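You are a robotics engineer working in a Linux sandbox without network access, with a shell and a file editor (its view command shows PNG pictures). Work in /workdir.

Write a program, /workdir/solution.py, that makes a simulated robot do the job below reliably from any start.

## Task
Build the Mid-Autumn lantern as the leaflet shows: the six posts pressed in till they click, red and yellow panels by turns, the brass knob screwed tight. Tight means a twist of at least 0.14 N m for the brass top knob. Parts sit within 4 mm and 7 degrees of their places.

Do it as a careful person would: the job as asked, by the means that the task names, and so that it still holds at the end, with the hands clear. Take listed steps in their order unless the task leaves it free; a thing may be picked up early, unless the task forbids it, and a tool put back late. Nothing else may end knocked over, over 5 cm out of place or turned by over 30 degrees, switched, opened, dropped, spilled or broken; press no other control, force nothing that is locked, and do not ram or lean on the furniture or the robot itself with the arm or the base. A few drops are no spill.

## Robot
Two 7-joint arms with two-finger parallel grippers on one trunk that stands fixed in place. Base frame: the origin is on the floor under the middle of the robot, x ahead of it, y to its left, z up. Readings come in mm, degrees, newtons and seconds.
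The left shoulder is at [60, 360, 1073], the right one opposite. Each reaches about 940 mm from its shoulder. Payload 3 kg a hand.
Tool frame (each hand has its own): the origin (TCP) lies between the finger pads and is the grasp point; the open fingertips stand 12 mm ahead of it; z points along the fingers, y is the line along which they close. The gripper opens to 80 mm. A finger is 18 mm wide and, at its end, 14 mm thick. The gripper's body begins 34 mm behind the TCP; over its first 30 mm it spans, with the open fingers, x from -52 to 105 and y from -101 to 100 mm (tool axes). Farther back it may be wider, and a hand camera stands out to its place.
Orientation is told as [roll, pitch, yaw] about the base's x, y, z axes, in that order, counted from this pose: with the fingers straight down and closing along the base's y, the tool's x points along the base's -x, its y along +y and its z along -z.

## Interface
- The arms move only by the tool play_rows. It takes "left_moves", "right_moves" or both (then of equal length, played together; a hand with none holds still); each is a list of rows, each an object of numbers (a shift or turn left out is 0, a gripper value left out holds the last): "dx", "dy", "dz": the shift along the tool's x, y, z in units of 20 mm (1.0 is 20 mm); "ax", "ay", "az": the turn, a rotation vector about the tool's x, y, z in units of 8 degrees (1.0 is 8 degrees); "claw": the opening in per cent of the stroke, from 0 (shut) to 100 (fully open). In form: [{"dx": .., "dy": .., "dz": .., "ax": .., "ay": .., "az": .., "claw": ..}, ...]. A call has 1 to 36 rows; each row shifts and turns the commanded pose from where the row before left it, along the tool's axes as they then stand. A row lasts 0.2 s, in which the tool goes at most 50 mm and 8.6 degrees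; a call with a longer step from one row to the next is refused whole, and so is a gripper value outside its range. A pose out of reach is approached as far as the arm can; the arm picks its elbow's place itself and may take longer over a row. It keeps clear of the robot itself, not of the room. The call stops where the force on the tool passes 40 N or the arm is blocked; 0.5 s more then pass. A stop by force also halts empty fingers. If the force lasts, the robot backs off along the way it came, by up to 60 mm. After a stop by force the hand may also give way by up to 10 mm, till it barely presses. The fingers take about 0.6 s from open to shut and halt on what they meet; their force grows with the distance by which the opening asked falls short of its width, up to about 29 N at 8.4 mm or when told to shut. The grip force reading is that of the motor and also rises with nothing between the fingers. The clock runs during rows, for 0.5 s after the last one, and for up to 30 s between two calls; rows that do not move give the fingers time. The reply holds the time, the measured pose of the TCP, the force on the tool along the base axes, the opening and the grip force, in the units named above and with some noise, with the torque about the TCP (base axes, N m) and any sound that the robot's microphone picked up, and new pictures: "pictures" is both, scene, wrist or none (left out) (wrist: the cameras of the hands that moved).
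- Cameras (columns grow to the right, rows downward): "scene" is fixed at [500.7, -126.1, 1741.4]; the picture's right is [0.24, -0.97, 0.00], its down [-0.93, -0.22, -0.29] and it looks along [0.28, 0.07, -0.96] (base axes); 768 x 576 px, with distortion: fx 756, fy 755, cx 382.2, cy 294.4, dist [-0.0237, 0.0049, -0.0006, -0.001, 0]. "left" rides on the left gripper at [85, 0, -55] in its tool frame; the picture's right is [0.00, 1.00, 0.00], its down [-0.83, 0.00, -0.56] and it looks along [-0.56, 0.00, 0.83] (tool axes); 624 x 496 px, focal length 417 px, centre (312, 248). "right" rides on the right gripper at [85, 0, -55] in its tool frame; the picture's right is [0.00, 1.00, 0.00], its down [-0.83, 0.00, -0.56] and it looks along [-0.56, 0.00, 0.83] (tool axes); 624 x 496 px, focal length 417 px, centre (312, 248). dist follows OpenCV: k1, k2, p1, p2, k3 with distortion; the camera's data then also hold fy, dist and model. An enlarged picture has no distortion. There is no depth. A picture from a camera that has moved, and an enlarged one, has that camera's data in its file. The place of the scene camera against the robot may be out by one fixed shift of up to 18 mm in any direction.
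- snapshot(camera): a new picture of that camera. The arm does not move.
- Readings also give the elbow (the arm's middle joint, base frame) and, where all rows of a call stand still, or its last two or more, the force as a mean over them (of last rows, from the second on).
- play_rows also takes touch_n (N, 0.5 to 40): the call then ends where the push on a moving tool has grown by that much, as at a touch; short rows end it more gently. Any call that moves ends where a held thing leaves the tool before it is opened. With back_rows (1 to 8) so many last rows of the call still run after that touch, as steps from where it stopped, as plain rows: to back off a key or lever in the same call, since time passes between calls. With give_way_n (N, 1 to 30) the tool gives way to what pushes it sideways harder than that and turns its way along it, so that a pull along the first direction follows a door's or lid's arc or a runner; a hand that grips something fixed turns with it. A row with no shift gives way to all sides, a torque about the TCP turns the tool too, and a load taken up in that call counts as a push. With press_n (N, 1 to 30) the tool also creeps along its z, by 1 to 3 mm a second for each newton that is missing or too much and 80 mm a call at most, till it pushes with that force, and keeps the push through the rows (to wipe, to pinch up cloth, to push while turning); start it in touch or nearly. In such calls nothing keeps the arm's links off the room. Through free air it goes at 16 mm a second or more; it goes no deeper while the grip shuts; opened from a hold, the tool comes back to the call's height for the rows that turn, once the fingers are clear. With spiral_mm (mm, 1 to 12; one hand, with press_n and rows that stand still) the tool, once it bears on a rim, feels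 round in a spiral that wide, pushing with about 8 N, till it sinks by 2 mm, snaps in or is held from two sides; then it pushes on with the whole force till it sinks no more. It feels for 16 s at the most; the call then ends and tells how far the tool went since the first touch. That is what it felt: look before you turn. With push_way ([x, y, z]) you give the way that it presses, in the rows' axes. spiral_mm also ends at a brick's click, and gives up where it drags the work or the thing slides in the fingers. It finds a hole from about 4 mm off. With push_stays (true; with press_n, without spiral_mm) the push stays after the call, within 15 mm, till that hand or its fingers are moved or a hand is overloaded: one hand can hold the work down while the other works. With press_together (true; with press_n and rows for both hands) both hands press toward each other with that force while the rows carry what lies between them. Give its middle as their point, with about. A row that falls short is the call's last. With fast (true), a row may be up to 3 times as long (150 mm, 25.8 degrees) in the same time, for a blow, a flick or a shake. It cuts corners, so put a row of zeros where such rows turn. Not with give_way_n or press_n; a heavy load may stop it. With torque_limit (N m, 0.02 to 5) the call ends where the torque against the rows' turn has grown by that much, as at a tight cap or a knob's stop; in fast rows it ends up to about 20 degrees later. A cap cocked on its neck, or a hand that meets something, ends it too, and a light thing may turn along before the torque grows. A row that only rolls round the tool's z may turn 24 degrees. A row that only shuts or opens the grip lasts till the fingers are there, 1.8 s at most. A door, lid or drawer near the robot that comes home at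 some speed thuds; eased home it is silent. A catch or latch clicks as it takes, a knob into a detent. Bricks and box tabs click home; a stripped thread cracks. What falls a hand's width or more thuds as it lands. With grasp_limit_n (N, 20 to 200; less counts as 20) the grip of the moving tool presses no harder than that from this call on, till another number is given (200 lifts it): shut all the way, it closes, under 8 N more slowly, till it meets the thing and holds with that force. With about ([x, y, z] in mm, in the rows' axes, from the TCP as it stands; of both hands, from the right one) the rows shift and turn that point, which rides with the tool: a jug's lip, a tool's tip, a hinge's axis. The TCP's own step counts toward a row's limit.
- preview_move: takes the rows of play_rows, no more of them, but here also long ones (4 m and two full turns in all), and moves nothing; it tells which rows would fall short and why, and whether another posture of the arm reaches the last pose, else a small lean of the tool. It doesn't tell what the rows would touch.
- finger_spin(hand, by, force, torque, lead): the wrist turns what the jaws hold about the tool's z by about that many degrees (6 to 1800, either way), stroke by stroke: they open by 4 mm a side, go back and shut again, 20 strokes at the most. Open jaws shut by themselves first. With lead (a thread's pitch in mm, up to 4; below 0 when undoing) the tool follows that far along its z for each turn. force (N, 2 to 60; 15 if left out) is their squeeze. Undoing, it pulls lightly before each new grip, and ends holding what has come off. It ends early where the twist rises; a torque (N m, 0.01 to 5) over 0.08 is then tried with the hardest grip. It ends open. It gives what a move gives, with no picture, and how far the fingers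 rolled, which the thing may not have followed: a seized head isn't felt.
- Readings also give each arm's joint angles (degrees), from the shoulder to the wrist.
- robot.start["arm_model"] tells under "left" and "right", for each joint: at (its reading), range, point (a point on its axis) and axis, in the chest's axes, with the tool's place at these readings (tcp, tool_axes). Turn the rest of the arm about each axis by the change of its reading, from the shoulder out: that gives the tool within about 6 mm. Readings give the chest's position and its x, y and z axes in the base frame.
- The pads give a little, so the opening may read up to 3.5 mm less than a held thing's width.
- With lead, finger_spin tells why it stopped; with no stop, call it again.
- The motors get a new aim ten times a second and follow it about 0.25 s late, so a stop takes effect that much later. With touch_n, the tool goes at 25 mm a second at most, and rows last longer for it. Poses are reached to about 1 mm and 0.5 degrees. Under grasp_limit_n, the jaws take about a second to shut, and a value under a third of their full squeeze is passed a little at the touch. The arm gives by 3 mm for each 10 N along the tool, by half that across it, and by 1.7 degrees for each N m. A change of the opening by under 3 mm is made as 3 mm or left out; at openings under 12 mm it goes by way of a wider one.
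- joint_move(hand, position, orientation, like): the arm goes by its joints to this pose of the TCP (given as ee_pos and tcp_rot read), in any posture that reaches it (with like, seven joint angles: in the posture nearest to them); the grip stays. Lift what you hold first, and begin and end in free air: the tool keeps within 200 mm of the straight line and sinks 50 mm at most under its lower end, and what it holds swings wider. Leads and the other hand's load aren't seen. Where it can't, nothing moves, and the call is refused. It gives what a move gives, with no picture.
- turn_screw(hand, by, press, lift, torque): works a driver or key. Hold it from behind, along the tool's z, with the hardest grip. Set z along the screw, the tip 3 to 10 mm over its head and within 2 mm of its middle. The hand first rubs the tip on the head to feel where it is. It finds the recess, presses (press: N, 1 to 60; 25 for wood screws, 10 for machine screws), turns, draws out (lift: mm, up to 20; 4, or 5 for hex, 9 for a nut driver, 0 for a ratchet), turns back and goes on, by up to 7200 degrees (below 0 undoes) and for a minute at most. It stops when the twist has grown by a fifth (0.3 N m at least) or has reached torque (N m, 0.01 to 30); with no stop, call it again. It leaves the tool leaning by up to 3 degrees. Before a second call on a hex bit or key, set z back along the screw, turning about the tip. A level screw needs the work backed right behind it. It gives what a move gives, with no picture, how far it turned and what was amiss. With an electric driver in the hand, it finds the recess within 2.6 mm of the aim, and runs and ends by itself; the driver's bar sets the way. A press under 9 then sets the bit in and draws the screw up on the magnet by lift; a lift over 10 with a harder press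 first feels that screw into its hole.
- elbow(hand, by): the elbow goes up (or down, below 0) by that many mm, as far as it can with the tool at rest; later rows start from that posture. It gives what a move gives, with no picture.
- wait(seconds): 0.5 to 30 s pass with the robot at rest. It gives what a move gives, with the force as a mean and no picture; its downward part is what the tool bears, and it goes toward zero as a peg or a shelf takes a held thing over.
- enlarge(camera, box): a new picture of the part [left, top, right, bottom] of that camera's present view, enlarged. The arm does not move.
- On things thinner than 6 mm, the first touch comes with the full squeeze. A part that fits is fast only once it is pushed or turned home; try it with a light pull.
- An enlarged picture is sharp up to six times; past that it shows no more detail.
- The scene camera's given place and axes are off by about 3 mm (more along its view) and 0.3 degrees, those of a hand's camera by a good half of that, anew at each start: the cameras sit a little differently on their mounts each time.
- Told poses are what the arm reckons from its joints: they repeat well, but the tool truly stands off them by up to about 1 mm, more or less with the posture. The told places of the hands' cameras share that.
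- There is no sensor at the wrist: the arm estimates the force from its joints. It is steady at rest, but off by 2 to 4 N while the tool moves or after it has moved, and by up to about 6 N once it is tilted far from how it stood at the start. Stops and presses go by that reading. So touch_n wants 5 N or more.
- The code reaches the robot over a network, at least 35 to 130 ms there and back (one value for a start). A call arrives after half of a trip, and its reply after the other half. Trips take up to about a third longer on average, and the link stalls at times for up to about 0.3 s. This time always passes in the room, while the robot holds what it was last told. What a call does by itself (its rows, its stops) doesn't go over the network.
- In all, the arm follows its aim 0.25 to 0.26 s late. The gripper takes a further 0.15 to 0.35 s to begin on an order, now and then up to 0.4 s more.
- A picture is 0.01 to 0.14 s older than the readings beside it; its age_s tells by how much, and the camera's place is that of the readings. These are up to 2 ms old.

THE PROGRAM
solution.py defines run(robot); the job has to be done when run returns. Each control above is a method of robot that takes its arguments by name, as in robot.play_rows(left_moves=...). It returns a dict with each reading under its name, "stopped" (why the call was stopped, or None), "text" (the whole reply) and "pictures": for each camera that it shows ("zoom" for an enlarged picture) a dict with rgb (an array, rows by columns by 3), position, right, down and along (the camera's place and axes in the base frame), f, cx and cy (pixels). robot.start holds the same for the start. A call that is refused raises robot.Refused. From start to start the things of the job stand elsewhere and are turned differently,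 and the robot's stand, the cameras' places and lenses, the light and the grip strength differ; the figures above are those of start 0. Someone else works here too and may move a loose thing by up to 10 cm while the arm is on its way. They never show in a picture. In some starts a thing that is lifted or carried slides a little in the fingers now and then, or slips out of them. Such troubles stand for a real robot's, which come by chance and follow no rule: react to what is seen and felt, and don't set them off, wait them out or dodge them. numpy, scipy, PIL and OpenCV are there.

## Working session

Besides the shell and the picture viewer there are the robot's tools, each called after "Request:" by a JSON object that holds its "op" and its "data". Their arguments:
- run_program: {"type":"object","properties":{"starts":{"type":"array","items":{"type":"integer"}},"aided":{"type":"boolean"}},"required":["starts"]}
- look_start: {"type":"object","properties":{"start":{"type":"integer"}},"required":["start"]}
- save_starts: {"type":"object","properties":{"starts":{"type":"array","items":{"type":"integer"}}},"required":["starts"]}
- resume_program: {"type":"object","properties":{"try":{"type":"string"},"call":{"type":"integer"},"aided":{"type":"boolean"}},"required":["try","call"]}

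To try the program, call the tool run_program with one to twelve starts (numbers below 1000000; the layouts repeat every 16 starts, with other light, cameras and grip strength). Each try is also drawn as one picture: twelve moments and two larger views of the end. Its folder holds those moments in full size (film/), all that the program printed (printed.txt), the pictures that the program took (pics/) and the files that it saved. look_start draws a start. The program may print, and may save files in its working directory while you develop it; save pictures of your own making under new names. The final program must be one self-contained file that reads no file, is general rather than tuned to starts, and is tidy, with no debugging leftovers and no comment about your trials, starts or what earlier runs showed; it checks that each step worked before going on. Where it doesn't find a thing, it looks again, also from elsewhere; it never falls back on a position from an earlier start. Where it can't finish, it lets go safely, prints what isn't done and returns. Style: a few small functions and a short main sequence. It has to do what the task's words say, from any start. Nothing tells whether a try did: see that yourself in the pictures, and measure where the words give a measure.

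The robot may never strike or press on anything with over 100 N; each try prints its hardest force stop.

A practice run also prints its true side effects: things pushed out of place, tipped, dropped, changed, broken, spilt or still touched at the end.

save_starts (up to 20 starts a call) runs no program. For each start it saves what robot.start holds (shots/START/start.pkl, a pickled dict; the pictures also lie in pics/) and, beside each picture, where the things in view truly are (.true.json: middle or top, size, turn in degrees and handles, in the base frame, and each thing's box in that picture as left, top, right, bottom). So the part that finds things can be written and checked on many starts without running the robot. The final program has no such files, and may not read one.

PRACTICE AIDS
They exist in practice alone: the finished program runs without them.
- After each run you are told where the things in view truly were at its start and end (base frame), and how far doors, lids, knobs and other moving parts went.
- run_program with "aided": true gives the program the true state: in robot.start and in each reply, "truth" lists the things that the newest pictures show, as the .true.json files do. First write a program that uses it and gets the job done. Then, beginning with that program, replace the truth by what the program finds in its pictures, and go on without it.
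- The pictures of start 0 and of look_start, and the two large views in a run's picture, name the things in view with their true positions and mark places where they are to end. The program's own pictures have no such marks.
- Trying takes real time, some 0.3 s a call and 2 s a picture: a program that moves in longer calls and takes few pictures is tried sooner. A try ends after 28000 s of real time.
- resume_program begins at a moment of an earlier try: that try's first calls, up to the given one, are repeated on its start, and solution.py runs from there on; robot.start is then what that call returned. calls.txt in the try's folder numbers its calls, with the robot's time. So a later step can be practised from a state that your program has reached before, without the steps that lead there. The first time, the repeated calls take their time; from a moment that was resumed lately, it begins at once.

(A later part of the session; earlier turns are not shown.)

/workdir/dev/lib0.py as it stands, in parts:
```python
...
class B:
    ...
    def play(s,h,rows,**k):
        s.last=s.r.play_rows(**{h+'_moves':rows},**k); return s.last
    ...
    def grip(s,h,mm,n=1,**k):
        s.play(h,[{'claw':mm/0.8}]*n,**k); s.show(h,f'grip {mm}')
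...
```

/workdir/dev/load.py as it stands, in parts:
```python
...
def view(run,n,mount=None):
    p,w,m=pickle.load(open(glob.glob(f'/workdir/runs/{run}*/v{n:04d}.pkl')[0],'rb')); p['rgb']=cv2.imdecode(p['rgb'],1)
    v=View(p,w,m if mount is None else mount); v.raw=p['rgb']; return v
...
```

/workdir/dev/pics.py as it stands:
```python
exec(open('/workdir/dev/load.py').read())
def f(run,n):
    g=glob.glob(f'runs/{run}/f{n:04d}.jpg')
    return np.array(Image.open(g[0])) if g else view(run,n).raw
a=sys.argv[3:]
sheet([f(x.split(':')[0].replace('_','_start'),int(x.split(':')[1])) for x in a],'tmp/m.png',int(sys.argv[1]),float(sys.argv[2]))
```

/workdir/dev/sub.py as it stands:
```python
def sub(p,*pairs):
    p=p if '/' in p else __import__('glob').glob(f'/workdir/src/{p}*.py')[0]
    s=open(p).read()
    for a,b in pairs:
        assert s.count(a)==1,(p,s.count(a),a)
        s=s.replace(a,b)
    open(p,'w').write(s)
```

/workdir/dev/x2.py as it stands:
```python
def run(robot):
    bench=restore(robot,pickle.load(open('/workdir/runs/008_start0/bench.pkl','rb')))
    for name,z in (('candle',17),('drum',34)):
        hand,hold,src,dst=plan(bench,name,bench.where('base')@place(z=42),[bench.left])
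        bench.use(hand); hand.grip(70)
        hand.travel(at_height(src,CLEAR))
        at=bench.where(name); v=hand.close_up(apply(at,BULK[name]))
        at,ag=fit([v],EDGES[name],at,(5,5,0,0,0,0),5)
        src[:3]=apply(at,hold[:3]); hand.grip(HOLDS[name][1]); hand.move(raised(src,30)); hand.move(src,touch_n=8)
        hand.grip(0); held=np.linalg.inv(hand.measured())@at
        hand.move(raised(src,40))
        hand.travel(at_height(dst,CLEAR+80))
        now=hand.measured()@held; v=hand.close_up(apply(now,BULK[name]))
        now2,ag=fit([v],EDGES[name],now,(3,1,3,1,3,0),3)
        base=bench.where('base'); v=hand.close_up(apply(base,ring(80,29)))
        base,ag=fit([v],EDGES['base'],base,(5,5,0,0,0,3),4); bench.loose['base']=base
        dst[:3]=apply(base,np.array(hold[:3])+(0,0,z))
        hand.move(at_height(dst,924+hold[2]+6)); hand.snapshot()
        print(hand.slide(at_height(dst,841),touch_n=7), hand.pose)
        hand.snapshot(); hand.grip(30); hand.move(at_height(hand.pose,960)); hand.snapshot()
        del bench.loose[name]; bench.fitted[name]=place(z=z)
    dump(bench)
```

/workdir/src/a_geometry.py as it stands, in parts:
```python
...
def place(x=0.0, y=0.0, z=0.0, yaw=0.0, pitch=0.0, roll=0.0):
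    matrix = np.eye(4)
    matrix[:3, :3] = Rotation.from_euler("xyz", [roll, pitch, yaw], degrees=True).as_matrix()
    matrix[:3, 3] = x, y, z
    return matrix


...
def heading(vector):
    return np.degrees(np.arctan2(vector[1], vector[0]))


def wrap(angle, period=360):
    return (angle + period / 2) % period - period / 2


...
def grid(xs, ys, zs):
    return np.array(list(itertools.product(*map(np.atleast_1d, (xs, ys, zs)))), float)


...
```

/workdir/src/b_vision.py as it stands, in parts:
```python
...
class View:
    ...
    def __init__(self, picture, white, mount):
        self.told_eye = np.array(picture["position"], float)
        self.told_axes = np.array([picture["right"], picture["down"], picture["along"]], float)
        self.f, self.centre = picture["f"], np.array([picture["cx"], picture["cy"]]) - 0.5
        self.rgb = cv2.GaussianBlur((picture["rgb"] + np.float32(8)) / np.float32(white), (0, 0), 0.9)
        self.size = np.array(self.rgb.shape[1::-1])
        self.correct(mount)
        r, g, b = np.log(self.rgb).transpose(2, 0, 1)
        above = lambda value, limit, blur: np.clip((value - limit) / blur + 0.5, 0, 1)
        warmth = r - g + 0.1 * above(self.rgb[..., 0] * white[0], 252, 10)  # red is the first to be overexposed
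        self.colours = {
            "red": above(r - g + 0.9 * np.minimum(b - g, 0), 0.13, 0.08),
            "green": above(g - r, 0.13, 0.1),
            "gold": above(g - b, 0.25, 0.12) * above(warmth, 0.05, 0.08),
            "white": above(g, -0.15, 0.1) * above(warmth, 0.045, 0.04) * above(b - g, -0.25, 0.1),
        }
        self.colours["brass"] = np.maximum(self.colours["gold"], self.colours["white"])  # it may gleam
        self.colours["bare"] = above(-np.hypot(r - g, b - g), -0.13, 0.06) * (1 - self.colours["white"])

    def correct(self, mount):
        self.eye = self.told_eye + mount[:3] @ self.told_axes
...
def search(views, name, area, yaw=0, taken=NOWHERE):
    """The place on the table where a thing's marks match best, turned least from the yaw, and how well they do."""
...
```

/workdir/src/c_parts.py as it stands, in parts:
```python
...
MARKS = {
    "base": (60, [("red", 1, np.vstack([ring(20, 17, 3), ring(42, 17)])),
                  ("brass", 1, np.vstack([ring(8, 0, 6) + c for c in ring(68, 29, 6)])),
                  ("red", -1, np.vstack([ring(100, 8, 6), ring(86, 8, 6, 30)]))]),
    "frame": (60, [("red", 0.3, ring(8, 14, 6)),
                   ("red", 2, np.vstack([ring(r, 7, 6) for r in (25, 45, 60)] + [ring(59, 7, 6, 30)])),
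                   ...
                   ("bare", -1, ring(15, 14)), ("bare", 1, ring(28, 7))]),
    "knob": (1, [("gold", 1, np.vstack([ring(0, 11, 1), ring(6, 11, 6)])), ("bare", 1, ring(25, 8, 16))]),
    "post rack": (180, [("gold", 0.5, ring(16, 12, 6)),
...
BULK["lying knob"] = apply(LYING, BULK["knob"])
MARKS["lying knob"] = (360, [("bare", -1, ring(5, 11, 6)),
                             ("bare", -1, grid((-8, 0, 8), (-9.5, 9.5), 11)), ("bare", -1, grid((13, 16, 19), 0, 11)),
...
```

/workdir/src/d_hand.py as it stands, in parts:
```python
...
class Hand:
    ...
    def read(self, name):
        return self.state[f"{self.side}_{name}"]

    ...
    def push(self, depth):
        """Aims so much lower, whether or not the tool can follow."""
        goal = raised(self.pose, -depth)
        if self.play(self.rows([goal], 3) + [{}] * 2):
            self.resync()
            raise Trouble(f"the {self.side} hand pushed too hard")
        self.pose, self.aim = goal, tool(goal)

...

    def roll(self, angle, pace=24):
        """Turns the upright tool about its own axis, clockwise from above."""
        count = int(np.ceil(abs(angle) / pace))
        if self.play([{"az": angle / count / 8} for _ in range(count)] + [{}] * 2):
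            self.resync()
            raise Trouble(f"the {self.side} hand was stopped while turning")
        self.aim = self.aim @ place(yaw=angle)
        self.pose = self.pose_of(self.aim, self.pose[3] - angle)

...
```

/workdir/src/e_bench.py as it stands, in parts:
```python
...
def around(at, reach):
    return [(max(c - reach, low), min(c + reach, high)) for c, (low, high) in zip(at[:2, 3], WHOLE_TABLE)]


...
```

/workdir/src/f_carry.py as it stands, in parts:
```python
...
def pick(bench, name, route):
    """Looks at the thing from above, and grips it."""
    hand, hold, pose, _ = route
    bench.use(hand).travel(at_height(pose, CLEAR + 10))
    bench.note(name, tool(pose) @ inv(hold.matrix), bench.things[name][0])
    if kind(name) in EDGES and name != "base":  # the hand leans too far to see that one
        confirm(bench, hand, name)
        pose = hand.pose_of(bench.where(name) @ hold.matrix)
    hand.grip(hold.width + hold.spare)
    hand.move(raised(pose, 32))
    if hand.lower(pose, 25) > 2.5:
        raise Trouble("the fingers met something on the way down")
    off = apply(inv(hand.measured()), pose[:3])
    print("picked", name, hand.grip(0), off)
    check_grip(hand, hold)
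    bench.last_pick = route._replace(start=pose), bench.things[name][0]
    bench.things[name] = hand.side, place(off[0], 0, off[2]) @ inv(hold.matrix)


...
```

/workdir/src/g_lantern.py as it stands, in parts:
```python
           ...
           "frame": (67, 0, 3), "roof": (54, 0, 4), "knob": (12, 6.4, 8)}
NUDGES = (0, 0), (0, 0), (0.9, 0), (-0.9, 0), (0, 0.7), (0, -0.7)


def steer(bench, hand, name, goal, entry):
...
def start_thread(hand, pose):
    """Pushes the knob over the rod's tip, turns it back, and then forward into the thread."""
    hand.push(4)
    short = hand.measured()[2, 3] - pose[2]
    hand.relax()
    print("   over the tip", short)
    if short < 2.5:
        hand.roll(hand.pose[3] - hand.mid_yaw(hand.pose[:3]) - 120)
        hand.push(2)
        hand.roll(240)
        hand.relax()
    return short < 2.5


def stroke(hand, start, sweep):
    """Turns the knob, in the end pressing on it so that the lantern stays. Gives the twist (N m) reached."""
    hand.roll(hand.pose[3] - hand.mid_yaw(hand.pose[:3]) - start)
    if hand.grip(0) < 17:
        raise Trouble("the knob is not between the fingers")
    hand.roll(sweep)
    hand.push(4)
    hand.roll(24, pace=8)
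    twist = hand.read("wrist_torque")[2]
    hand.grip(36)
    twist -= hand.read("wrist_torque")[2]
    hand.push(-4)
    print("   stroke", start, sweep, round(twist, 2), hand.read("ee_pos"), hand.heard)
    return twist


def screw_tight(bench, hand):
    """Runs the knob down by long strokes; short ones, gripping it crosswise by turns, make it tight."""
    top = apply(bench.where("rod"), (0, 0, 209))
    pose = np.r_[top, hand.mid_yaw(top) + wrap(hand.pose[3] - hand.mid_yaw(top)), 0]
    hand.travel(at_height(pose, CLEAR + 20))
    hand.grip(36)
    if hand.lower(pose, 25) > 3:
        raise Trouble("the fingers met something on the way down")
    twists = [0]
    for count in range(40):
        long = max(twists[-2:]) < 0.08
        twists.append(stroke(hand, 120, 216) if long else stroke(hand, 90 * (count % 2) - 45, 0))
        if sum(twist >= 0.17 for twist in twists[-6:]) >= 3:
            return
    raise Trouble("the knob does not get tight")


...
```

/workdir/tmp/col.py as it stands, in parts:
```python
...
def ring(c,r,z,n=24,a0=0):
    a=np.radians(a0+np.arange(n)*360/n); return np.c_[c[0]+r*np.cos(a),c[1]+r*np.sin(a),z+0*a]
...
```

```bash
cd /workdir
cat > tmp/ed.py <<'E'
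exec(open('dev/sub.py').read())
sub('g_',
('''    hand.push(4)
    hand.roll(24, pace=8)
''','''    hand.push(5)
    hand.roll(48)
'''),
('''    hand.push(-4)
    print("   stroke"''','''    hand.push(-5)
    print("   stroke"'''),
('''    """Runs the knob down by long strokes; short ones, gripping it crosswise by turns, make it tight."""''',
'''    """Runs the knob down by long strokes; short ones, gripping it from three sides by turns, make it tight."""'''),
('''    twists = [0]
    for count in range(40):
        long = max(twists[-2:]) < 0.08
        twists.append(stroke(hand, 120, 216) if long else stroke(hand, 90 * (count % 2) - 45, 0))
        if sum(twist >= 0.17 for twist in twists[-6:]) >= 3:
            return
''','''    twists = np.zeros(6)  # the last ones; a single reading is too rough to go by
    for count in range(45):
        loose = twists[-3:].max() < 0.08
        twists = np.r_[twists[1:], stroke(hand, 120, 192) if loose else stroke(hand, 80 * (count % 3) - 60, 0)]
        if (twists >= TIGHT).sum() >= 2 and min(twists[:3].mean(), twists[3:].mean()) > TIGHT / 2:
            return
'''),
('''NUDGES = (0, 0), (0, 0), (0.9, 0), (-0.9, 0), (0, 0.7), (0, -0.7)
''','''NUDGES = (0, 0), (0, 0), (0.9, 0), (-0.9, 0), (0, 0.7), (0, -0.7)
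TIGHT = 0.15  # N m
'''))
sub('d_',('''    def roll(self, angle, pace=24):''','''    def roll(self, angle):'''),
('''abs(angle) / pace))
        if self.play([{"az": angle / count / 8} for _ in range(count)] + [{}] * 2):''','''abs(angle) / 24))
        if count and self.play([{"az": angle / count / 8}] * count + [{}] * 2):'''))
sub('f_carry',('''    print("picked", name, hand.grip(0), off)
''','''    hand.grip(0)
    print("picked", name, hand.read("gripper_width"), off)
'''))
E
python tmp/ed.py; grep -n "knob" runs/032_start63/full.txt | head -30; sed -n 75,125p runs/032_start63/log.txt | cut -c1-200; cat dev/dry.py dev/findall.py dev/dryall.sh dev/data.py
```

```text
33:lying knob [636.9 -38. ] 101.4 [0.8958333333333334, 1.0]
34:plan lying knob left (0, 14.5, 180, 0, 21.0, 14) [10.8, 11.2] [636.9 -38.  734.5 -78.6   0. ] [610.  280.  734.5 -90.    0. ]
35:picked lying knob 20.9 [-0.37 -0.69 -1.3 ]
42:   again lying knob 0.5 0.81 [638.8  195.45] 89
44:lying knob [633.8  207.35] -141.7 [0.78269624710083, 0.8222222222222223]
45:TROUBLE bring_base_near the knob is not where it was call 101
51:   again lying knob 0.84 0.84 [634.3  197.35] 5
53:lying knob [633.8  206.75] -140.9 [0.7867214083671571, 0.8222222222222223]
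54:TROUBLE bring_base_near the knob is not where it was call 118
60:   again lying knob 0.81 0.81 [638.1  196.65] 1
62:lying knob [633.8  206.75] -140.9 [0.7986111111111112, 0.8222222222222223]
63:TROUBLE bring_base_near the knob is not where it was call 136
69:   again lying knob 0.81 0.83 [638.2  195.45] 1
71:lying knob [633.8  206.75] -140.9 [0.7627704408433703, 0.8222222222222223]
72:TROUBLE bring_base_near the knob is not where it was call 154
78:   again lying knob 0.83 0.84 [635.   199.15] 5
80:lying knob [633.8  206.75] -141.50000000000003 [0.7847222222222222, 0.8222222222222223]
81:TROUBLE bring_base_near the knob is not where it was call 171
65 l play_rows 4 {'touch_n': 6} t125.1 [791.3, -48.7, 1013.1] [0.0, 45.0, 169.8] F[-1.3, 1.6, -1.4] w15.1 g33.8 q[29.8, 41.5, -1.6, 80.4, -40.1, 19.0, -127.4]   [3.4s]
66 l play_rows 4 {'touch_n': 6} t126.4 [791.3, -47.9, 1008.4] [0.0, 45.0, 169.8] F[-0.9, 1.3, -2.5] w15.1 g34.2 q[29.9, 41.9, -1.9, 80.5, -40.4, 18.5, -127.0]   [3.8s]
67 l play_rows 6 {'touch_n': 6} t128.2 [790.8, -47.7, 997.5] [0.0, 45.0, 169.8] F[-0.2, 1.3, -1.4] w15.1 g34.0 q[30.3, 42.6, -2.7, 80.7, -41.2, 17.5, -125.9]   [4.2s]
68 l play_rows 15 {'touch_n': 6} t135.4 [790.9, -48.1, 843.6] [0.0, 45.0, 169.8] F[-0.5, 1.7, -0.4] w15.1 g34.0 q[35.5, 59.4, -12.5, 74.1, -47.4, 7.2, -111.9]   [18.9s]
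69 l play_rows 6 {} t137.4 [791.0, -48.1, 843.7] [0.0, 45.0, 169.8] F[-0.5, 1.7, -0.3] w35.3 g0.1 q[35.5, 59.4, -12.5, 74.1, -47.4, 7.2, -111.9]   [3.7s]
70 l play_rows 5 {} t138.9 [791.0, -47.9, 954.1] [0.0, 45.0, 169.8] F[1.0, 2.1, -0.4] w35.3 g0.0 q[32.2, 46.6, -6.0, 80.2, -42.8, 13.9, -122.2]   [2.4s]
71 l enlarge 0 {'camera': 'left', 'box': [157, 240, 464, 484]} ['stopped', '2.03 times; it has an f, cx and cy of its own', 'truth'] [0.9s]
   fit [71] [791.95 -48.17 720.  ] rpy[ 0.    0.   34.67] moved[-0.66  0.07  0.  ] agree 0.93
72 l enlarge 0 {'camera': 'left', 'box': [224, 297, 400, 438]} ['stopped', '3.52 times; it has an f, cx and cy of its own', 'truth'] [1.1s]
   fit [72] [791.72 -48.28 757.  ] rpy[  0.     0.   169.67] moved[-0.11 -0.03  0.  ] agree 1.00
73 l play_rows 7 {} t142.0 [600.6, -14.2, 966.1] [0.0, 34.2, 145.4] F[-1.4, 1.3, 0.6] w35.3 g0.1 q[9.7, 19.8, 21.2, 123.4, -38.5, 5.1, -149.6]   [3.5s]
74 l enlarge 0 {'camera': 'left', 'box': [229, 183, 395, 315]} ['stopped', '3.76 times; it has an f, cx and cy of its own', 'truth'] [0.8s]
75 l preview_move 11 {} every row is in reach [1.5s]
76 l preview_move 10 {} every row is in reach [0.7s]
77 l play_rows 28 {} t149.4 [636.8, -37.2, 953.7] [0.0, 0.2, -78.8] F[-2.4, 0.4, -0.7] w35.3 g0.0 q[24.8, 34.0, 12.2, 88.1, -8.0, 59.0, -39.8]   [9.5s]
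78 l play_rows 3 {} t150.5 [636.9, -37.2, 953.9] [0.0, 0.2, -78.9] F[-2.4, 0.4, -0.6] w35.3 g0.0 q[24.8, 33.9, 12.2, 88.1, -8.0, 59.0, -39.8]   [1.7s]
79 l play_rows 7 {} t152.5 [637.2, -37.4, 765.4] [0.0, 0.2, -78.8] F[-0.7, 1.7, -0.7] w35.3 g0.0 q[27.6, 51.6, 8.3, 87.3, -9.9, 41.9, -38.6]   [2.8s]
80 l play_rows 4 {'touch_n': 6} t154.8 [637.5, -37.5, 733.2] [0.0, 0.2, -78.8] F[-0.5, 0.8, 0.2] w35.3 g0.1 q[27.9, 55.6, 7.9, 85.4, -10.4, 39.9, -38.5]   [3.7s]
81 l play_rows 3 {} t156.3 [637.5, -37.4, 733.2] [0.0, 0.2, -78.8] F[-0.3, 0.9, 0.3] w20.9 g34.4 q[27.9, 55.6, 7.9, 85.4, -10.4, 39.9, -38.5]   [3.3s]
82 l play_rows 23 {} t160.5 [611.4, 280.8, 862.3] [0.2, 0.1, -90.0] F[0.0, -1.4, 0.1] w0.0 g25.6 q[4.3, 20.1, 3.8, 126.1, -2.5, 33.7, -80.0] stopped in row 19 (left hand): the held thing left the tool
83 l play_rows 3 {} t162.1 [611.1, 280.8, 862.2] [0.2, 0.1, -90.0] F[0.1, -1.3, -0.1] w4.0 g0.0 q[4.3, 20.0, 3.8, 126.1, -2.5, 33.7, -80.0]   [2.1s]
84 l play_rows 5 {} t163.7 [611.3, 281.2, 964.8] [0.2, 0.1, -90.0] F[-1.2, -1.2, -1.0] w4.0 g0.0 q[3.5, 9.0, 4.7, 123.9, -1.2, 46.9, -81.0]   [2.8s]
85 l play_rows 15 {} t167.2 [479.9, 450.3, 1079.7] [0.1, -0.3, -0.1] F[-0.5, 0.4, -1.4] w4.0 g0.1 q[-9.9, -21.0, -2.1, 139.6, -0.9, 61.1, -11.5]   [4.0s]
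86 r play_rows 7 {} t169.2 [600.3, -295.1, 1085.3] [-0.1, 10.1, -0.1] F[-0.1, 0.0, 0.3] w79.9 g0.0 q[-18.1, 5.2, 25.4, 108.6, -1.1, 76.7, 7.9]   [2.7s]
87 r play_rows 3 {} t170.4 [600.1, -295.1, 1085.6] [-0.1, 10.0, -0.1] F[-0.2, 0.0, 0.0] w79.9 g0.0 q[-18.1, 5.1, 25.4, 108.7, -1.0, 76.6, 7.9]   [1.3s]
88 r snapshot 0 {'camera': 'right'} ['stopped', 'taken', 'truth'] [0.8s]
89 r play_rows 8 {} t172.7 [600.1, -54.5, 1085.6] [-0.1, 10.0, -0.1] F[-1.0, -0.6, 0.8] w79.9 g0.0 q[0.6, 20.5, 32.6, 91.0, -5.7, 80.2, 33.8]   [3.0s]
90 r play_rows 3 {} t173.8 [600.1, -55.0, 1085.8] [-0.1, 10.0, -0.1] F[-0.9, -0.6, 0.9] w79.9 g0.1 q[0.5, 20.5, 32.6, 91.0, -5.7, 80.2, 33.8]   [1.9s]
91 r snapshot 0 {'camera': 'right'} ['stopped', 'taken', 'truth'] [0.7s]
92 r play_rows 13 {} t177.1 [479.8, -449.5, 1080.5] [-0.1, 0.3, 0.1] F[0.0, -1.3, 0.7] w79.9 g0.1 q[-23.5, -21.1, 10.7, 139.1, 4.1, 62.0, -15.6]   [4.4s]
93 l play_rows 12 {} t180.1 [599.8, 85.5, 1084.4] [0.0, 9.9, -0.2] F[0.7, 1.6, 1.2] w4.0 g0.1 q[9.1, 15.7, 18.8, 95.2, -0.5, 78.7, 27.5]   [4.1s]
94 l play_rows 3 {} t182.2 [599.5, 85.0, 1084.4] [0.0, 9.8, -0.2] F[0.6, 1.9, 1.3] w79.9 g0.1 q[9.1, 15.7, 18.8, 95.2, -0.5, 78.7, 27.6]   [2.9s]
95 l snapshot 0 {'camera': 'left'} ['stopped', 'taken', 'truth'] [1.1s]
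96 l play_rows 8 {} t184.5 [599.3, 325.7, 1084.7] [0.0, 9.8, -0.2] F[-1.7, 1.6, 1.5] w79.9 g0.1 q[-4.7, 4.1, 8.4, 109.7, 0.0, 76.1, 3.5]   [3.1s]
97 l play_rows 3 {} t185.7 [599.4, 325.5, 1084.7] [0.0, 9.8, -0.2] F[-1.7, 1.5, 1.5] w79.9 g0.1 q[-4.7, 4.1, 8.4, 109.7, 0.0, 76.1, 3.6]   [1.6s]
98 l snapshot 0 {'camera': 'left'} ['stopped', 'taken', 'truth'] [0.9s]
99 l play_rows 36 {} t196.4 [601.3, 206.9, 967.4] [0.0, 33.9, 164.0] F[-1.5, 0.4, -1.8] w79.9 g0.1 q[2.1, 5.3, 10.6, 144.3, -16.8, -3.5, -166.6]   [15.6s]
100 l play_rows 1 {} t197.2 [601.3, 206.6, 967.2] [0.0, 33.9, 164.0] F[-1.6, 0.0, -1.7] w79.9 g0.1 q[2.0, 5.3, 10.7, 144.3, -16.7, -3.4, -166.6]   [1.8s]
101 l enlarge 0 {'camera': 'left', 'box': [232, 182, 393, 311]} ['stopped', '3.85 times; it has an f, cx and cy of its own', 'truth'] [1.0s]
102 l play_rows 35 {} t204.9 [479.9, 450.3, 1078.1] [-0.2, 0.1, 0.0] F[-0.1, 0.0, -1.1] w79.9 g0.0 q[-31.2, -21.7, 17.7, 139.3, 7.5, 61.9, -18.3]   [9.7s]
103 r play_rows 6 {} t206.7 [600.6, -365.4, 1085.8] [0.0, 9.6, -0.1] F[0.6, -0.2, 0.1] w79.9 g0.1 q[-18.7, 4.0, 18.6, 109.8, -1.3, 76.0, 0.5]   [2.2s]
104 r play_rows 3 {} t207.8 [600.3, -365.6, 1085.9] [0.0, 9.6, -0.1] F[0.5, -0.2, 0.2] w79.9 g0.0 q[-18.7, 4.0, 18.6, 109.8, -1.2, 76.0, 0.5]   [1.5s]
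105 r snapshot 0 {'camera': 'right'} ['stopped', 'taken', 'truth'] [1.4s]
106 r play_rows 8 {} t210.1 [600.3, -125.0, 1086.7] [0.0, 9.6, -0.2] F[-0.6, -0.5, 1.1] w79.9 g0.0 q[-2.9, 13.3, 27.8, 99.2, -2.2, 77.7, 25.6]   [3.2s]
107 r play_rows 3 {} t211.3 [600.3, -125.3, 1086.7] [0.0, 9.6, -0.2] F[-0.6, -0.6, 1.0] w79.9 g0.1 q[-2.9, 13.2, 27.8, 99.2, -2.1, 77.7, 25.5]   [1.4s]
108 r snapshot 0 {'camera': 'right'} ['stopped', 'taken', 'truth'] [0.8s]
109 r play_rows 11 {} t214.2 [480.1, -450.3, 1080.3] [-0.1, -0.4, -0.1] F[-0.4, -0.1, -0.2] w79.9 g0.1 q[-21.5, -21.3, 8.7, 139.6, 3.6, 61.2, -15.0]   [3.9s]
110 l play_rows 14 {} t217.5 [599.1, 14.9, 1083.9] [-0.1, 9.8, -0.3] F[-1.1, 0.4, 1.6] w79.9 g0.0 q[-2.9, 27.1, 43.0, 85.8, -12.1, 81.8, 40.2]   [4.5s]
111 l play_rows 3 {} t218.7 [598.8, 14.9, 1084.0] [-0.2, 9.8, -0.3] F[-1.2, 0.6, 1.8] w79.9 g0.1 q[-2.9, 27.0, 43.0, 85.9, -12.1, 81.8, 40.2]   [2.1s]
112 l snapshot 0 {'camera': 'left'} ['stopped', 'taken', 'truth'] [0.8s]
113 l play_rows 8 {} t221.0 [599.4, 254.6, 1083.6] [-0.1, 9.8, -0.3] F[-3.0, 1.8, -0.2] w79.9 g0.1 q[-24.0, 6.7, 35.9, 108.0, -1.9, 76.2, 12.3]   [3.2s]
# dry.py [layouts] : runs the whole job without a simulator: planning, reach and clearance along every row
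exec(open('/workdir/dev/load.py').read()); exec(open('/workdir/src/z_main.py').read())
import time,io,contextlib,traceback
LAY=pickle.load(open('/workdir/tmp/layouts.pkl','rb'))
class Dry:
    class Refused(Exception): pass
    def __init__(s):
        s.start=dict(FakeRobot.start); s.st=dict(s.start,stopped=None,heard='snap',text='',left_wrist_force=[0,0,0],right_wrist_force=[0,0,0])
        s.M={h:tool([480,y,1080,0,0]) for h,y in(('left',450),('right',-450))}; s.rows=0; s.calls=0; s.worst=(99,); s.ease=(999,); s.target=()
    def preview_move(s,**k): return dict(text='')
    def finger_spin(s,**k): return dict(s.st,stopped='tight')
    def play_rows(s,**k):
        h='left' if 'left_moves' in k else 'right'; hand=getattr(s.bench,h); s.calls+=1
        held=[n for n,(c,_) in s.bench.things.items() if c==h]
        cloud=s.bench.cloud(*held,*s.target) if s.bench.things else np.zeros((0,3))
        for r in k[h+'_moves']:
            s.rows+=1; g=lambda *n:np.array([r.get(a,0) for a in n]); D=np.eye(4); D[:3,3]=g('dx','dy','dz')*20; D[:3,:3]=Rotation.from_rotvec(g('ax','ay','az')*8,degrees=True).as_matrix()
            s.M[h]=s.M[h]@D
            if 'claw' in r: s.st[h+'_gripper_width']=r['claw']*.8 or s.width
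            if 'dx' in r:
                p=hand.pose_of(s.M[h],hand.mid_yaw(s.M[h][:3,3])); s.ease=min(s.ease,(round(hand.ease(p)),tuple(p.round())))
                if p[2]<1010: s.worst=min(s.worst,(round(clearance(p,s.st[h+'_gripper_width'],cloud),1),tuple(p.round())))
        M=s.M[h]@np.diag([-1,1,-1,1]); s.st[h+'_ee_pos']=M[:3,3].copy(); s.st[h+'_tcp_rot']=rpy(M)
        hand.heard='snap'; return dict(s.st)
_plan=plan
def plan(bench,name,*a,**k):
    r=_plan(bench,name,*a,**k); R.width=r.hold.width; R.target=(name,); return r
def measure(bench,hand,name): return 1.0
def screw_tight(bench,hand): pass
_carry=carry
def carry(bench,name,route):
    _carry(bench,name,route)
    if route.hold==FLIP: at=bench.where(name)@LYING; del bench.things[name]; bench.note('knob',place(*at[:2,3],720))
def find_all(bench): bench.things,bench.fence=dict(LAY[S][0],rod=('base',place())),LAY[S][1]
Hand.close_up=lambda *a,**k:None
_search=search
def find_knob(bench): pass
def fit(views,model,at,play,window=4,mount=None):
    if mount is not None: mount[:]=0.01
    return at,1.0
verbose='-v' in sys.argv
for S in [int(a) for a in sys.argv[1:] if a!='-v'] or range(16):
    R=Dry(); bench=R.bench=Bench(R); t=time.time(); out=[]
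    for step,*args in steps(bench):
        buf=io.StringIO(); R.worst=(99,); R.ease=(999,); label=step.__name__+' '+' '.join(a for a in args if isinstance(a,str))
        try:
            with contextlib.redirect_stdout(buf): step(bench,*args)
        except Trouble as e:
            print(S,'TROUBLE',label,e,'\n'+buf.getvalue()); break
        plans=[l for l in buf.getvalue().splitlines() if l.startswith(('plan','way'))]
        if verbose: print(label,'clear',R.worst[0],'ease',R.ease[0],*plans,sep='  ')
        elif R.worst[0]<2.7 or R.ease[0]<8: print('  ',S,label,'clear',R.worst[0],np.array(R.worst[1:]),'ease',R.ease[0],np.array(R.ease[1:]))
        out+=[l.split(' (')[0].split()[-1][0] for l in plans if l[0]=='p']
    print(S,'base',bench.where('base')[:2,3],''.join(out),'rows',R.rows,'calls',R.calls,round(time.time()-t),'s',flush=True)
exec(open('/workdir/dev/load.py').read())
import time
out={}
for s in range(16):
    b=Bench(FakeRobot()); vs=surv_views(s); b.survey=lambda: vs
    import io,contextlib
    buf=io.StringIO(); t=time.time()
    with contextlib.redirect_stdout(buf): find_all(b)
    T=truth(s)
    errs={k:norm(b.where(k)[:2,3]-T[k][0]['centre'][:2]).round(1) for k in('base','frame','roof','drum','candle')}
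    errs['posts']=max(min(norm(b.where(f'post {i}')[:2,3]-t['centre'][:2]) for i in range(6)) for t in T['post']).round(1)
    errs['red']=max(min(norm(b.where(f'panel {i}')[:2,3]-t['centre'][:2]) for i in range(3)) for t in T['red']).round(1)
    sc=[round(float(l.split()[-1]),2) for l in buf.getvalue().splitlines()]
    print(s,{k:float(v) for k,v in errs.items()},sc,b.where('lying knob')[:2,3],round(time.time()-t,1))
    k=b.where('lying knob'); best=None
    for v in vs:
        at,score=search([v],MARKS['lying knob'][1],360,[(c-15,c+15) for c in k[:2,3]])
        if best is None or score>best[1]: best=at,score
    print('    knob',best[0][:2,3],heading(best[0][:,0]).round(),best[1].round(2))
    b.note('lying knob',best[0])
    out[s]=(b.things,b.fence)
pickle.dump(out,open('/workdir/tmp/layouts.pkl','wb'))
cd /workdir; export OMP_NUM_THREADS=1 OPENBLAS_NUM_THREADS=1
timeout 550 python dev/dry.py 0 1 2 3 4 5 6 7 > tmp/dry_a.txt 2>&1 &
timeout 550 python dev/dry.py 8 9 10 11 12 13 14 15 > tmp/dry_b.txt 2>&1; wait; cat tmp/dry_a.txt tmp/dry_b.txt | cut -c1-220
import json,pickle,numpy as np,glob
def truth(s):
    out={}
    for f in glob.glob(f'/workdir/shots/{s%16}/pics/*.true.json'):
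        for t in json.load(open(f))['things']:
            n=t['name']; k=next(k for k in ['base','red','yellow','drum','candle','roof','frame','post','knob','rack',n] if k in n)
            if not any(np.allclose(t['centre'],o['centre']) for o in out.get(k,[])): out.setdefault(k,[]).append(t)
    return out
def survey(s):
    return pickle.load(open(sorted(glob.glob(f'/workdir/runs/*_start{s}/survey.pkl'))[-1],'rb'))
def proj(p,P):
    q=(np.array(P,float)-p['position'])@np.array([p['right'],p['down'],p['along']]).T
    return np.array([p['cx'],p['cy']])+p['f']*q[...,:2]/q[...,2:]
```

```bash
cd /workdir && grep -h LOST runs/032_start61/full.txt; grep -n "snapshot" runs/032_start61/log.txt | cut -c1-40 | sed -n 5,14p; grep -h "held thing left" runs/0{26,31,32}_*/log.txt | cut -c1-200; grep -l "held thing left" runs/0*/log.txt
```

```text
LOST post 1 [ 705.81 -163.91  720.  ] call 181
195:171 r snapshot 0 {'camera': 'right'}
198:174 r snapshot 0 {'camera': 'right'}
202:178 l snapshot 0 {'camera': 'left'} 
205:181 l snapshot 0 {'camera': 'left'} 
209:185 r snapshot 0 {'camera': 'right'}
212:188 r snapshot 0 {'camera': 'right'}
218:194 l snapshot 0 {'camera': 'left'} 
221:197 l snapshot 0 {'camera': 'left'} 
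56 l play_rows 4 {} t103.7 [654.3, 225.9, 829.0] [-0.1, 45.0, 74.8] F[-1.5, 0.2, -0.9] w0.0 g30.2 q[-1.9, 38.2, 4.7, 103.8, 48.1, 61.2, 44.1] stopped in row 4 (left hand): the held thing left the tool
546 l play_rows 36 {} t907.5 [606.5, 299.1, 922.8] [-0.1, 46.0, -149.6] F[0.3, -1.5, 0.5] w0.0 g29.2 q[14.3, 9.0, -6.5, 135.9, -97.5, 26.0, -52.2] stopped in row 6 (left hand): the held thing left the
96 l play_rows 25 {} t198.7 [619.3, -133.7, 984.3] [0.2, 19.9, 176.6] F[-0.6, -0.6, -0.1] w0.0 g25.4 q[3.7, 46.3, 54.1, 86.6, -59.6, 59.1, -109.5] stopped in row 9 (left hand): the held thing left the
532 l play_rows 33 {} t919.5 [804.6, 243.5, 921.4] [0.3, -0.1, 0.2] F[-1.0, 0.4, 0.4] w0.0 g21.9 q[14.8, 46.9, -8.6, 70.6, 6.8, 62.9, 6.0] stopped in row 4 (left hand): the held thing left the tool; t
136 r play_rows 19 {} t272.0 [771.3, -370.9, 984.1] [0.0, 11.8, 122.1] F[0.9, -0.2, 0.1] w0.0 g21.7 q[-5.4, 30.4, 8.0, 90.4, -17.5, 54.6, -111.2] stopped in row 4 (right hand): the held thing left the
168 r play_rows 18 {} t330.3 [706.1, -163.3, 1056.7] [-0.1, 0.2, 47.2] F[0.3, 0.6, 2.2] w0.0 g33.7 q[15.7, 23.3, 1.5, 88.7, -0.9, 68.2, -29.8] stopped in row 10 (right hand): the held thing left the t
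484 l play_rows 14 {} t873.5 [792.7, 112.8, 973.5] [0.0, -11.8, -11.1] F[0.8, -1.7, 0.5] w0.0 g18.7 q[15.1, 40.1, 5.2, 77.4, -6.3, 51.0, 11.1] stopped in row 5 (left hand): the held thing left the too
82 l play_rows 23 {} t160.5 [611.4, 280.8, 862.3] [0.2, 0.1, -90.0] F[0.0, -1.4, 0.1] w0.0 g25.6 q[4.3, 20.1, 3.8, 126.1, -2.5, 33.7, -80.0] stopped in row 19 (left hand): the held thing left the tool
runs/025_start17/log.txt
runs/025_start26/log.txt
runs/026_start36/log.txt
runs/026_start38/log.txt
runs/026_start44/log.txt
runs/026_start45/log.txt
runs/029_start39/log.txt
runs/032_start61/log.txt
runs/032_start62/log.txt
runs/032_start63/log.txt
runs/033_start0/log.txt
runs/033_start12/log.txt
runs/033_start13/log.txt
runs/033_start3/log.txt
runs/033_start6/log.txt
runs/033_start9/log.txt
```

```bash
cd /workdir && python dev/pics.py 3 0.8 032_61:174 032_61:185 032_61:188 032_61:194 032_61:197 032_63:101; grep -h "held thing left" runs/032_start61/log.txt | cut -c150-400; tail -3 runs/031_start*/printed.txt | cut -c1-150 | head -30
```

```text
d in row 10 (right hand): the held thing left the tool; the commanded pose is now the measured one thud [5.5s]tail: option used in invalid context -- 3
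```

View /workdir/tmp/m.png

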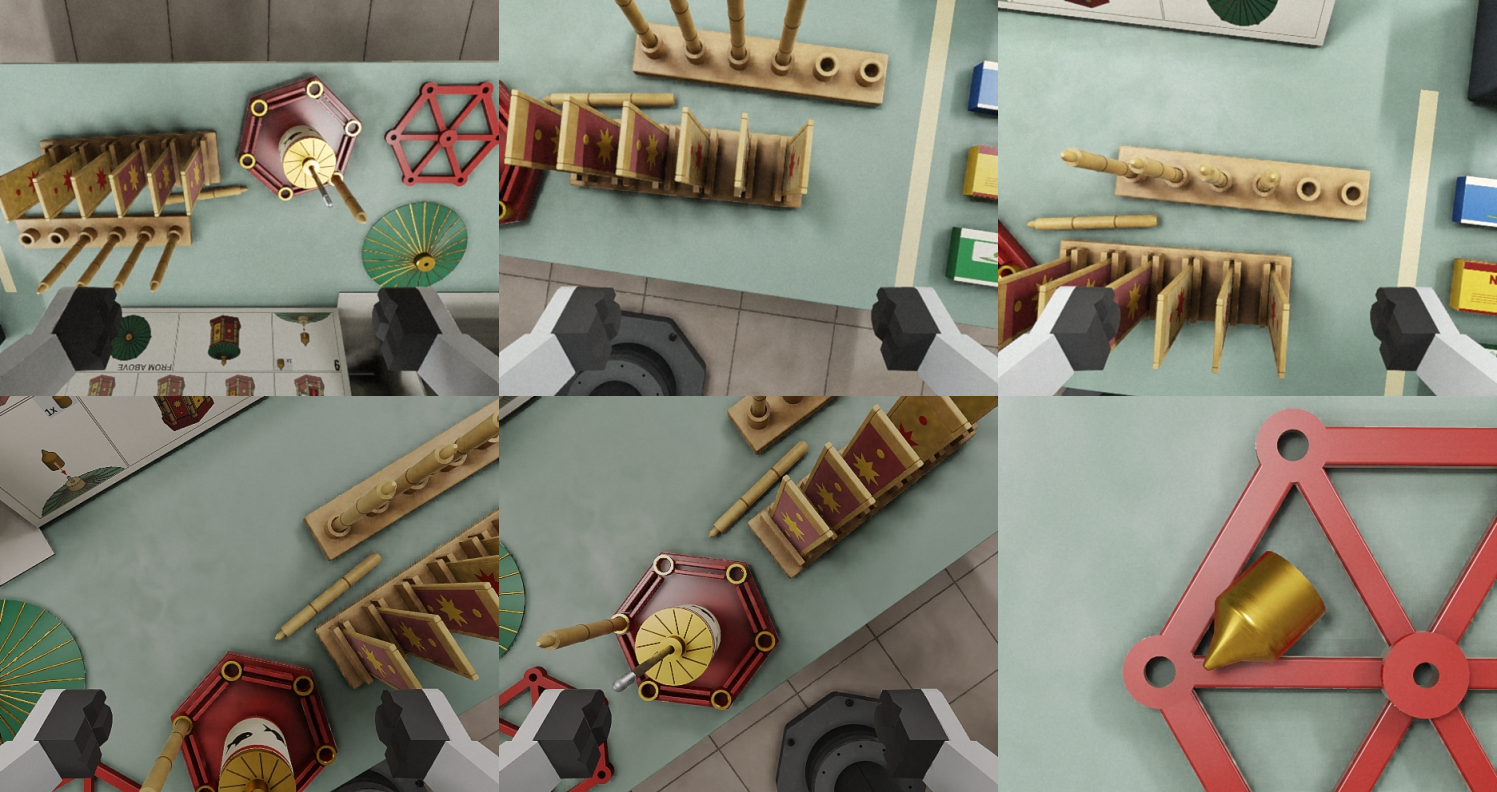

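```bash
cd /workdir && cat > tmp/ed.py <<'E'
exec(open('dev/sub.py').read())
sub('b_',('''* (1 - self.colours["white"])
''','''* (1 - self.colours["white"])
        self.colours["ground"] = np.max([self.colours[name] for name in ("bare", "red", "green")], 0)
'''))
s=open('src/c_parts.py').read(); i=s.index('MARKS["lying knob"]')
s=s[:i]+'''MARKS["lying knob"] = (360, [("ground", -1, ring(5, 11, 6)),
                             ("ground", -1, grid((-8, 0, 8), (-9.5, 9.5), 11)),
                             ("ground", -1, grid((13, 16, 19), 0, 11)),
                             ("ground", 1, grid((-7, 0, 7), (-13, 13), 11)),
                             ("ground", 1, grid(-12.5, (-8, 0, 8), 11)),
                             ("ground", 1, np.vstack([grid(14, (-9.5, 9.5), 11), grid(19, (-6, 6), 11), grid(25, 0, 11)]))])
MARKS["standing knob"] = (1, [("ground", -1, ring(5, 11, 6)), ("ground", -2, ring(9.5, 19, 16)),
                              ("ground", 2, ring(13, 19, 16)), ("ground", 1, ring(18, 11))])
'''
s=s.replace('''("bare", 1, ring(25, 8, 16))]),''','''("ground", 1, ring(25, 8, 16))]),''')
open('src/c_parts.py','w').write(s)
E
cp -r src tmp/src_ctx6; python tmp/ed.py
cat > tmp/k1.py <<'E'
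exec(open('dev/load.py').read())
# all find_knob close-ups: enlarge calls without fit image in runs with full.txt
import os
def old(m): return (m[0],[('bare' if c=='ground' else c,w,p) for c,w,p in m[1]])
MARKS['old lying']=old(MARKS['lying knob']); MARKS['old standing']=old(MARKS['standing knob'])
for d in sorted(glob.glob('runs/02[5-9]*')+glob.glob('runs/03[0-2]*')):
    if not os.path.exists(d+'/log.txt'): continue
    c=0
    for l in open(d+'/log.txt'):
        m=re.match(r'(\d+) \w enlarge',l)
        if m and not os.path.exists(f'{d}/f{int(m[1]):04d}.jpg') and os.path.exists(f'{d}/v{int(m[1]):04d}.pkl'):
            v=view(d[5:],int(m[1]))
            if v.axes[2,2]>-0.99 or c>2: continue
            c+=1
            ray=np.r_[(v.size/2-v.centre)/v.f,1]@v.axes; p=v.eye+ray*(731-v.eye[2])/ray[2]; at=place(*p)
            R=[search([v],n,around(at,25)) for n in('old lying','lying knob','old standing','standing knob')]
            print(d[5:],m[1],np.array([r[1] for r in R]),(R[0][0]-R[1][0])[:2,3],round(wrap(heading(R[0][0][:,0])-heading(R[1][0][:,0]))))
E
timeout 550 python tmp/k1.py
```

```text
025_start17 101 [1.   1.   0.91 0.91] [0. 0.] 0
025_start19 90 [1.   1.   0.92 0.92] [0. 0.] 0
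025_start21 86 [1.   1.   0.92 0.92] [0.6 0.6] -4
025_start21 546 [1.   1.   0.88 0.88] [ 0.6 -0.6] 3
026_start32 89 [1.   1.   0.88 0.88] [0. 0.] 0
026_start34 89 [1.  1.  0.9 0.9] [0. 0.] 0
026_start34 127 [1.   1.   0.91 0.91] [0. 0.] 0
026_start34 530 [1.   1.   0.91 0.91] [0. 0.] 0
026_start36 111 [1.   1.   0.88 0.88] [0. 0.] 0
026_start36 538 [1.  1.  0.9 0.9] [0.  0.1] -4
026_start38 87 [1.  1.  0.9 0.9] [0. 0.] 0
026_start38 113 [1.  1.  0.9 0.9] [0. 0.] 0
026_start39 100 [1.   1.   0.92 0.91] [ 0.  -0.6] -1
026_start39 528 [1.   1.   0.92 0.92] [0. 0.] 0
026_start41 87 [1.  1.  0.9 0.9] [0. 0.] 0
026_start41 494 [1.   1.   0.89 0.89] [0. 0.] 0
026_start43 91 [1.   1.   0.89 0.89] [0. 0.] 0
026_start44 88 [1.   1.   0.89 0.89] [0. 0.] 0
026_start44 90 [1.   1.   0.89 0.89] [0. 0.] 0
026_start44 111 [1.   1.   0.88 0.88] [0. 0.] 0
026_start45 91 [1.   1.   0.88 0.88] [0. 0.] 0
026_start46 89 [1.   1.   0.89 0.89] [0. 0.] 0
026_start47 74 [1.  1.  0.9 0.9] [0. 0.] 0
032_start61 88 [1.  1.  0.9 0.9] [0. 0.] 0
032_start61 456 [0.53 0.8  0.5  0.7 ] [-31.2 -40.7] -100
032_start61 520 [1.  1.  0.9 0.9] [0. 0.] 0
032_start62 89 [1.  1.  0.9 0.9] [-1.2  0.6] 5
032_start62 423 [0.53 0.77 0.51 0.71] [-35.  -43.7] 6
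032_start62 434 [0.54 0.77 0.5  0.71] [-43.7 -36.2] 108
032_start63 74 [1.   1.   0.91 0.91] [0. 0.] 0
032_start63 101 [0.82 1.   0.76 0.89] [-3.1 16.9] 104
032_start63 118 [0.79 1.   0.76 0.89] [12.5 10. ] 137
032_start65 90 [1.   1.   0.91 0.91] [0. 0.] 0
032_start65 435 [0.53 0.8  0.5  0.72] [-43.1 -35.5] 103
032_start65 445 [0.5  0.79 0.5  0.72] [-48.7 -26.8] 40
032_start66 88 [1.   1.   0.88 0.88] [0. 0.] 0
032_start66 492 [1.  1.  0.9 0.9] [0. 0.] 0
032_start66 510 [0.89 0.89 1.   1.  ] [0. 0.] 0
032_start67 74 [1.  1.  0.9 0.9] [0. 0.] 0
032_start67 416 [0.56 0.77 0.51 0.71] [-44.3 -43.1] -97
032_start67 426 [0.5  0.77 0.5  0.7 ] [-49.3 -36.2] 11
```

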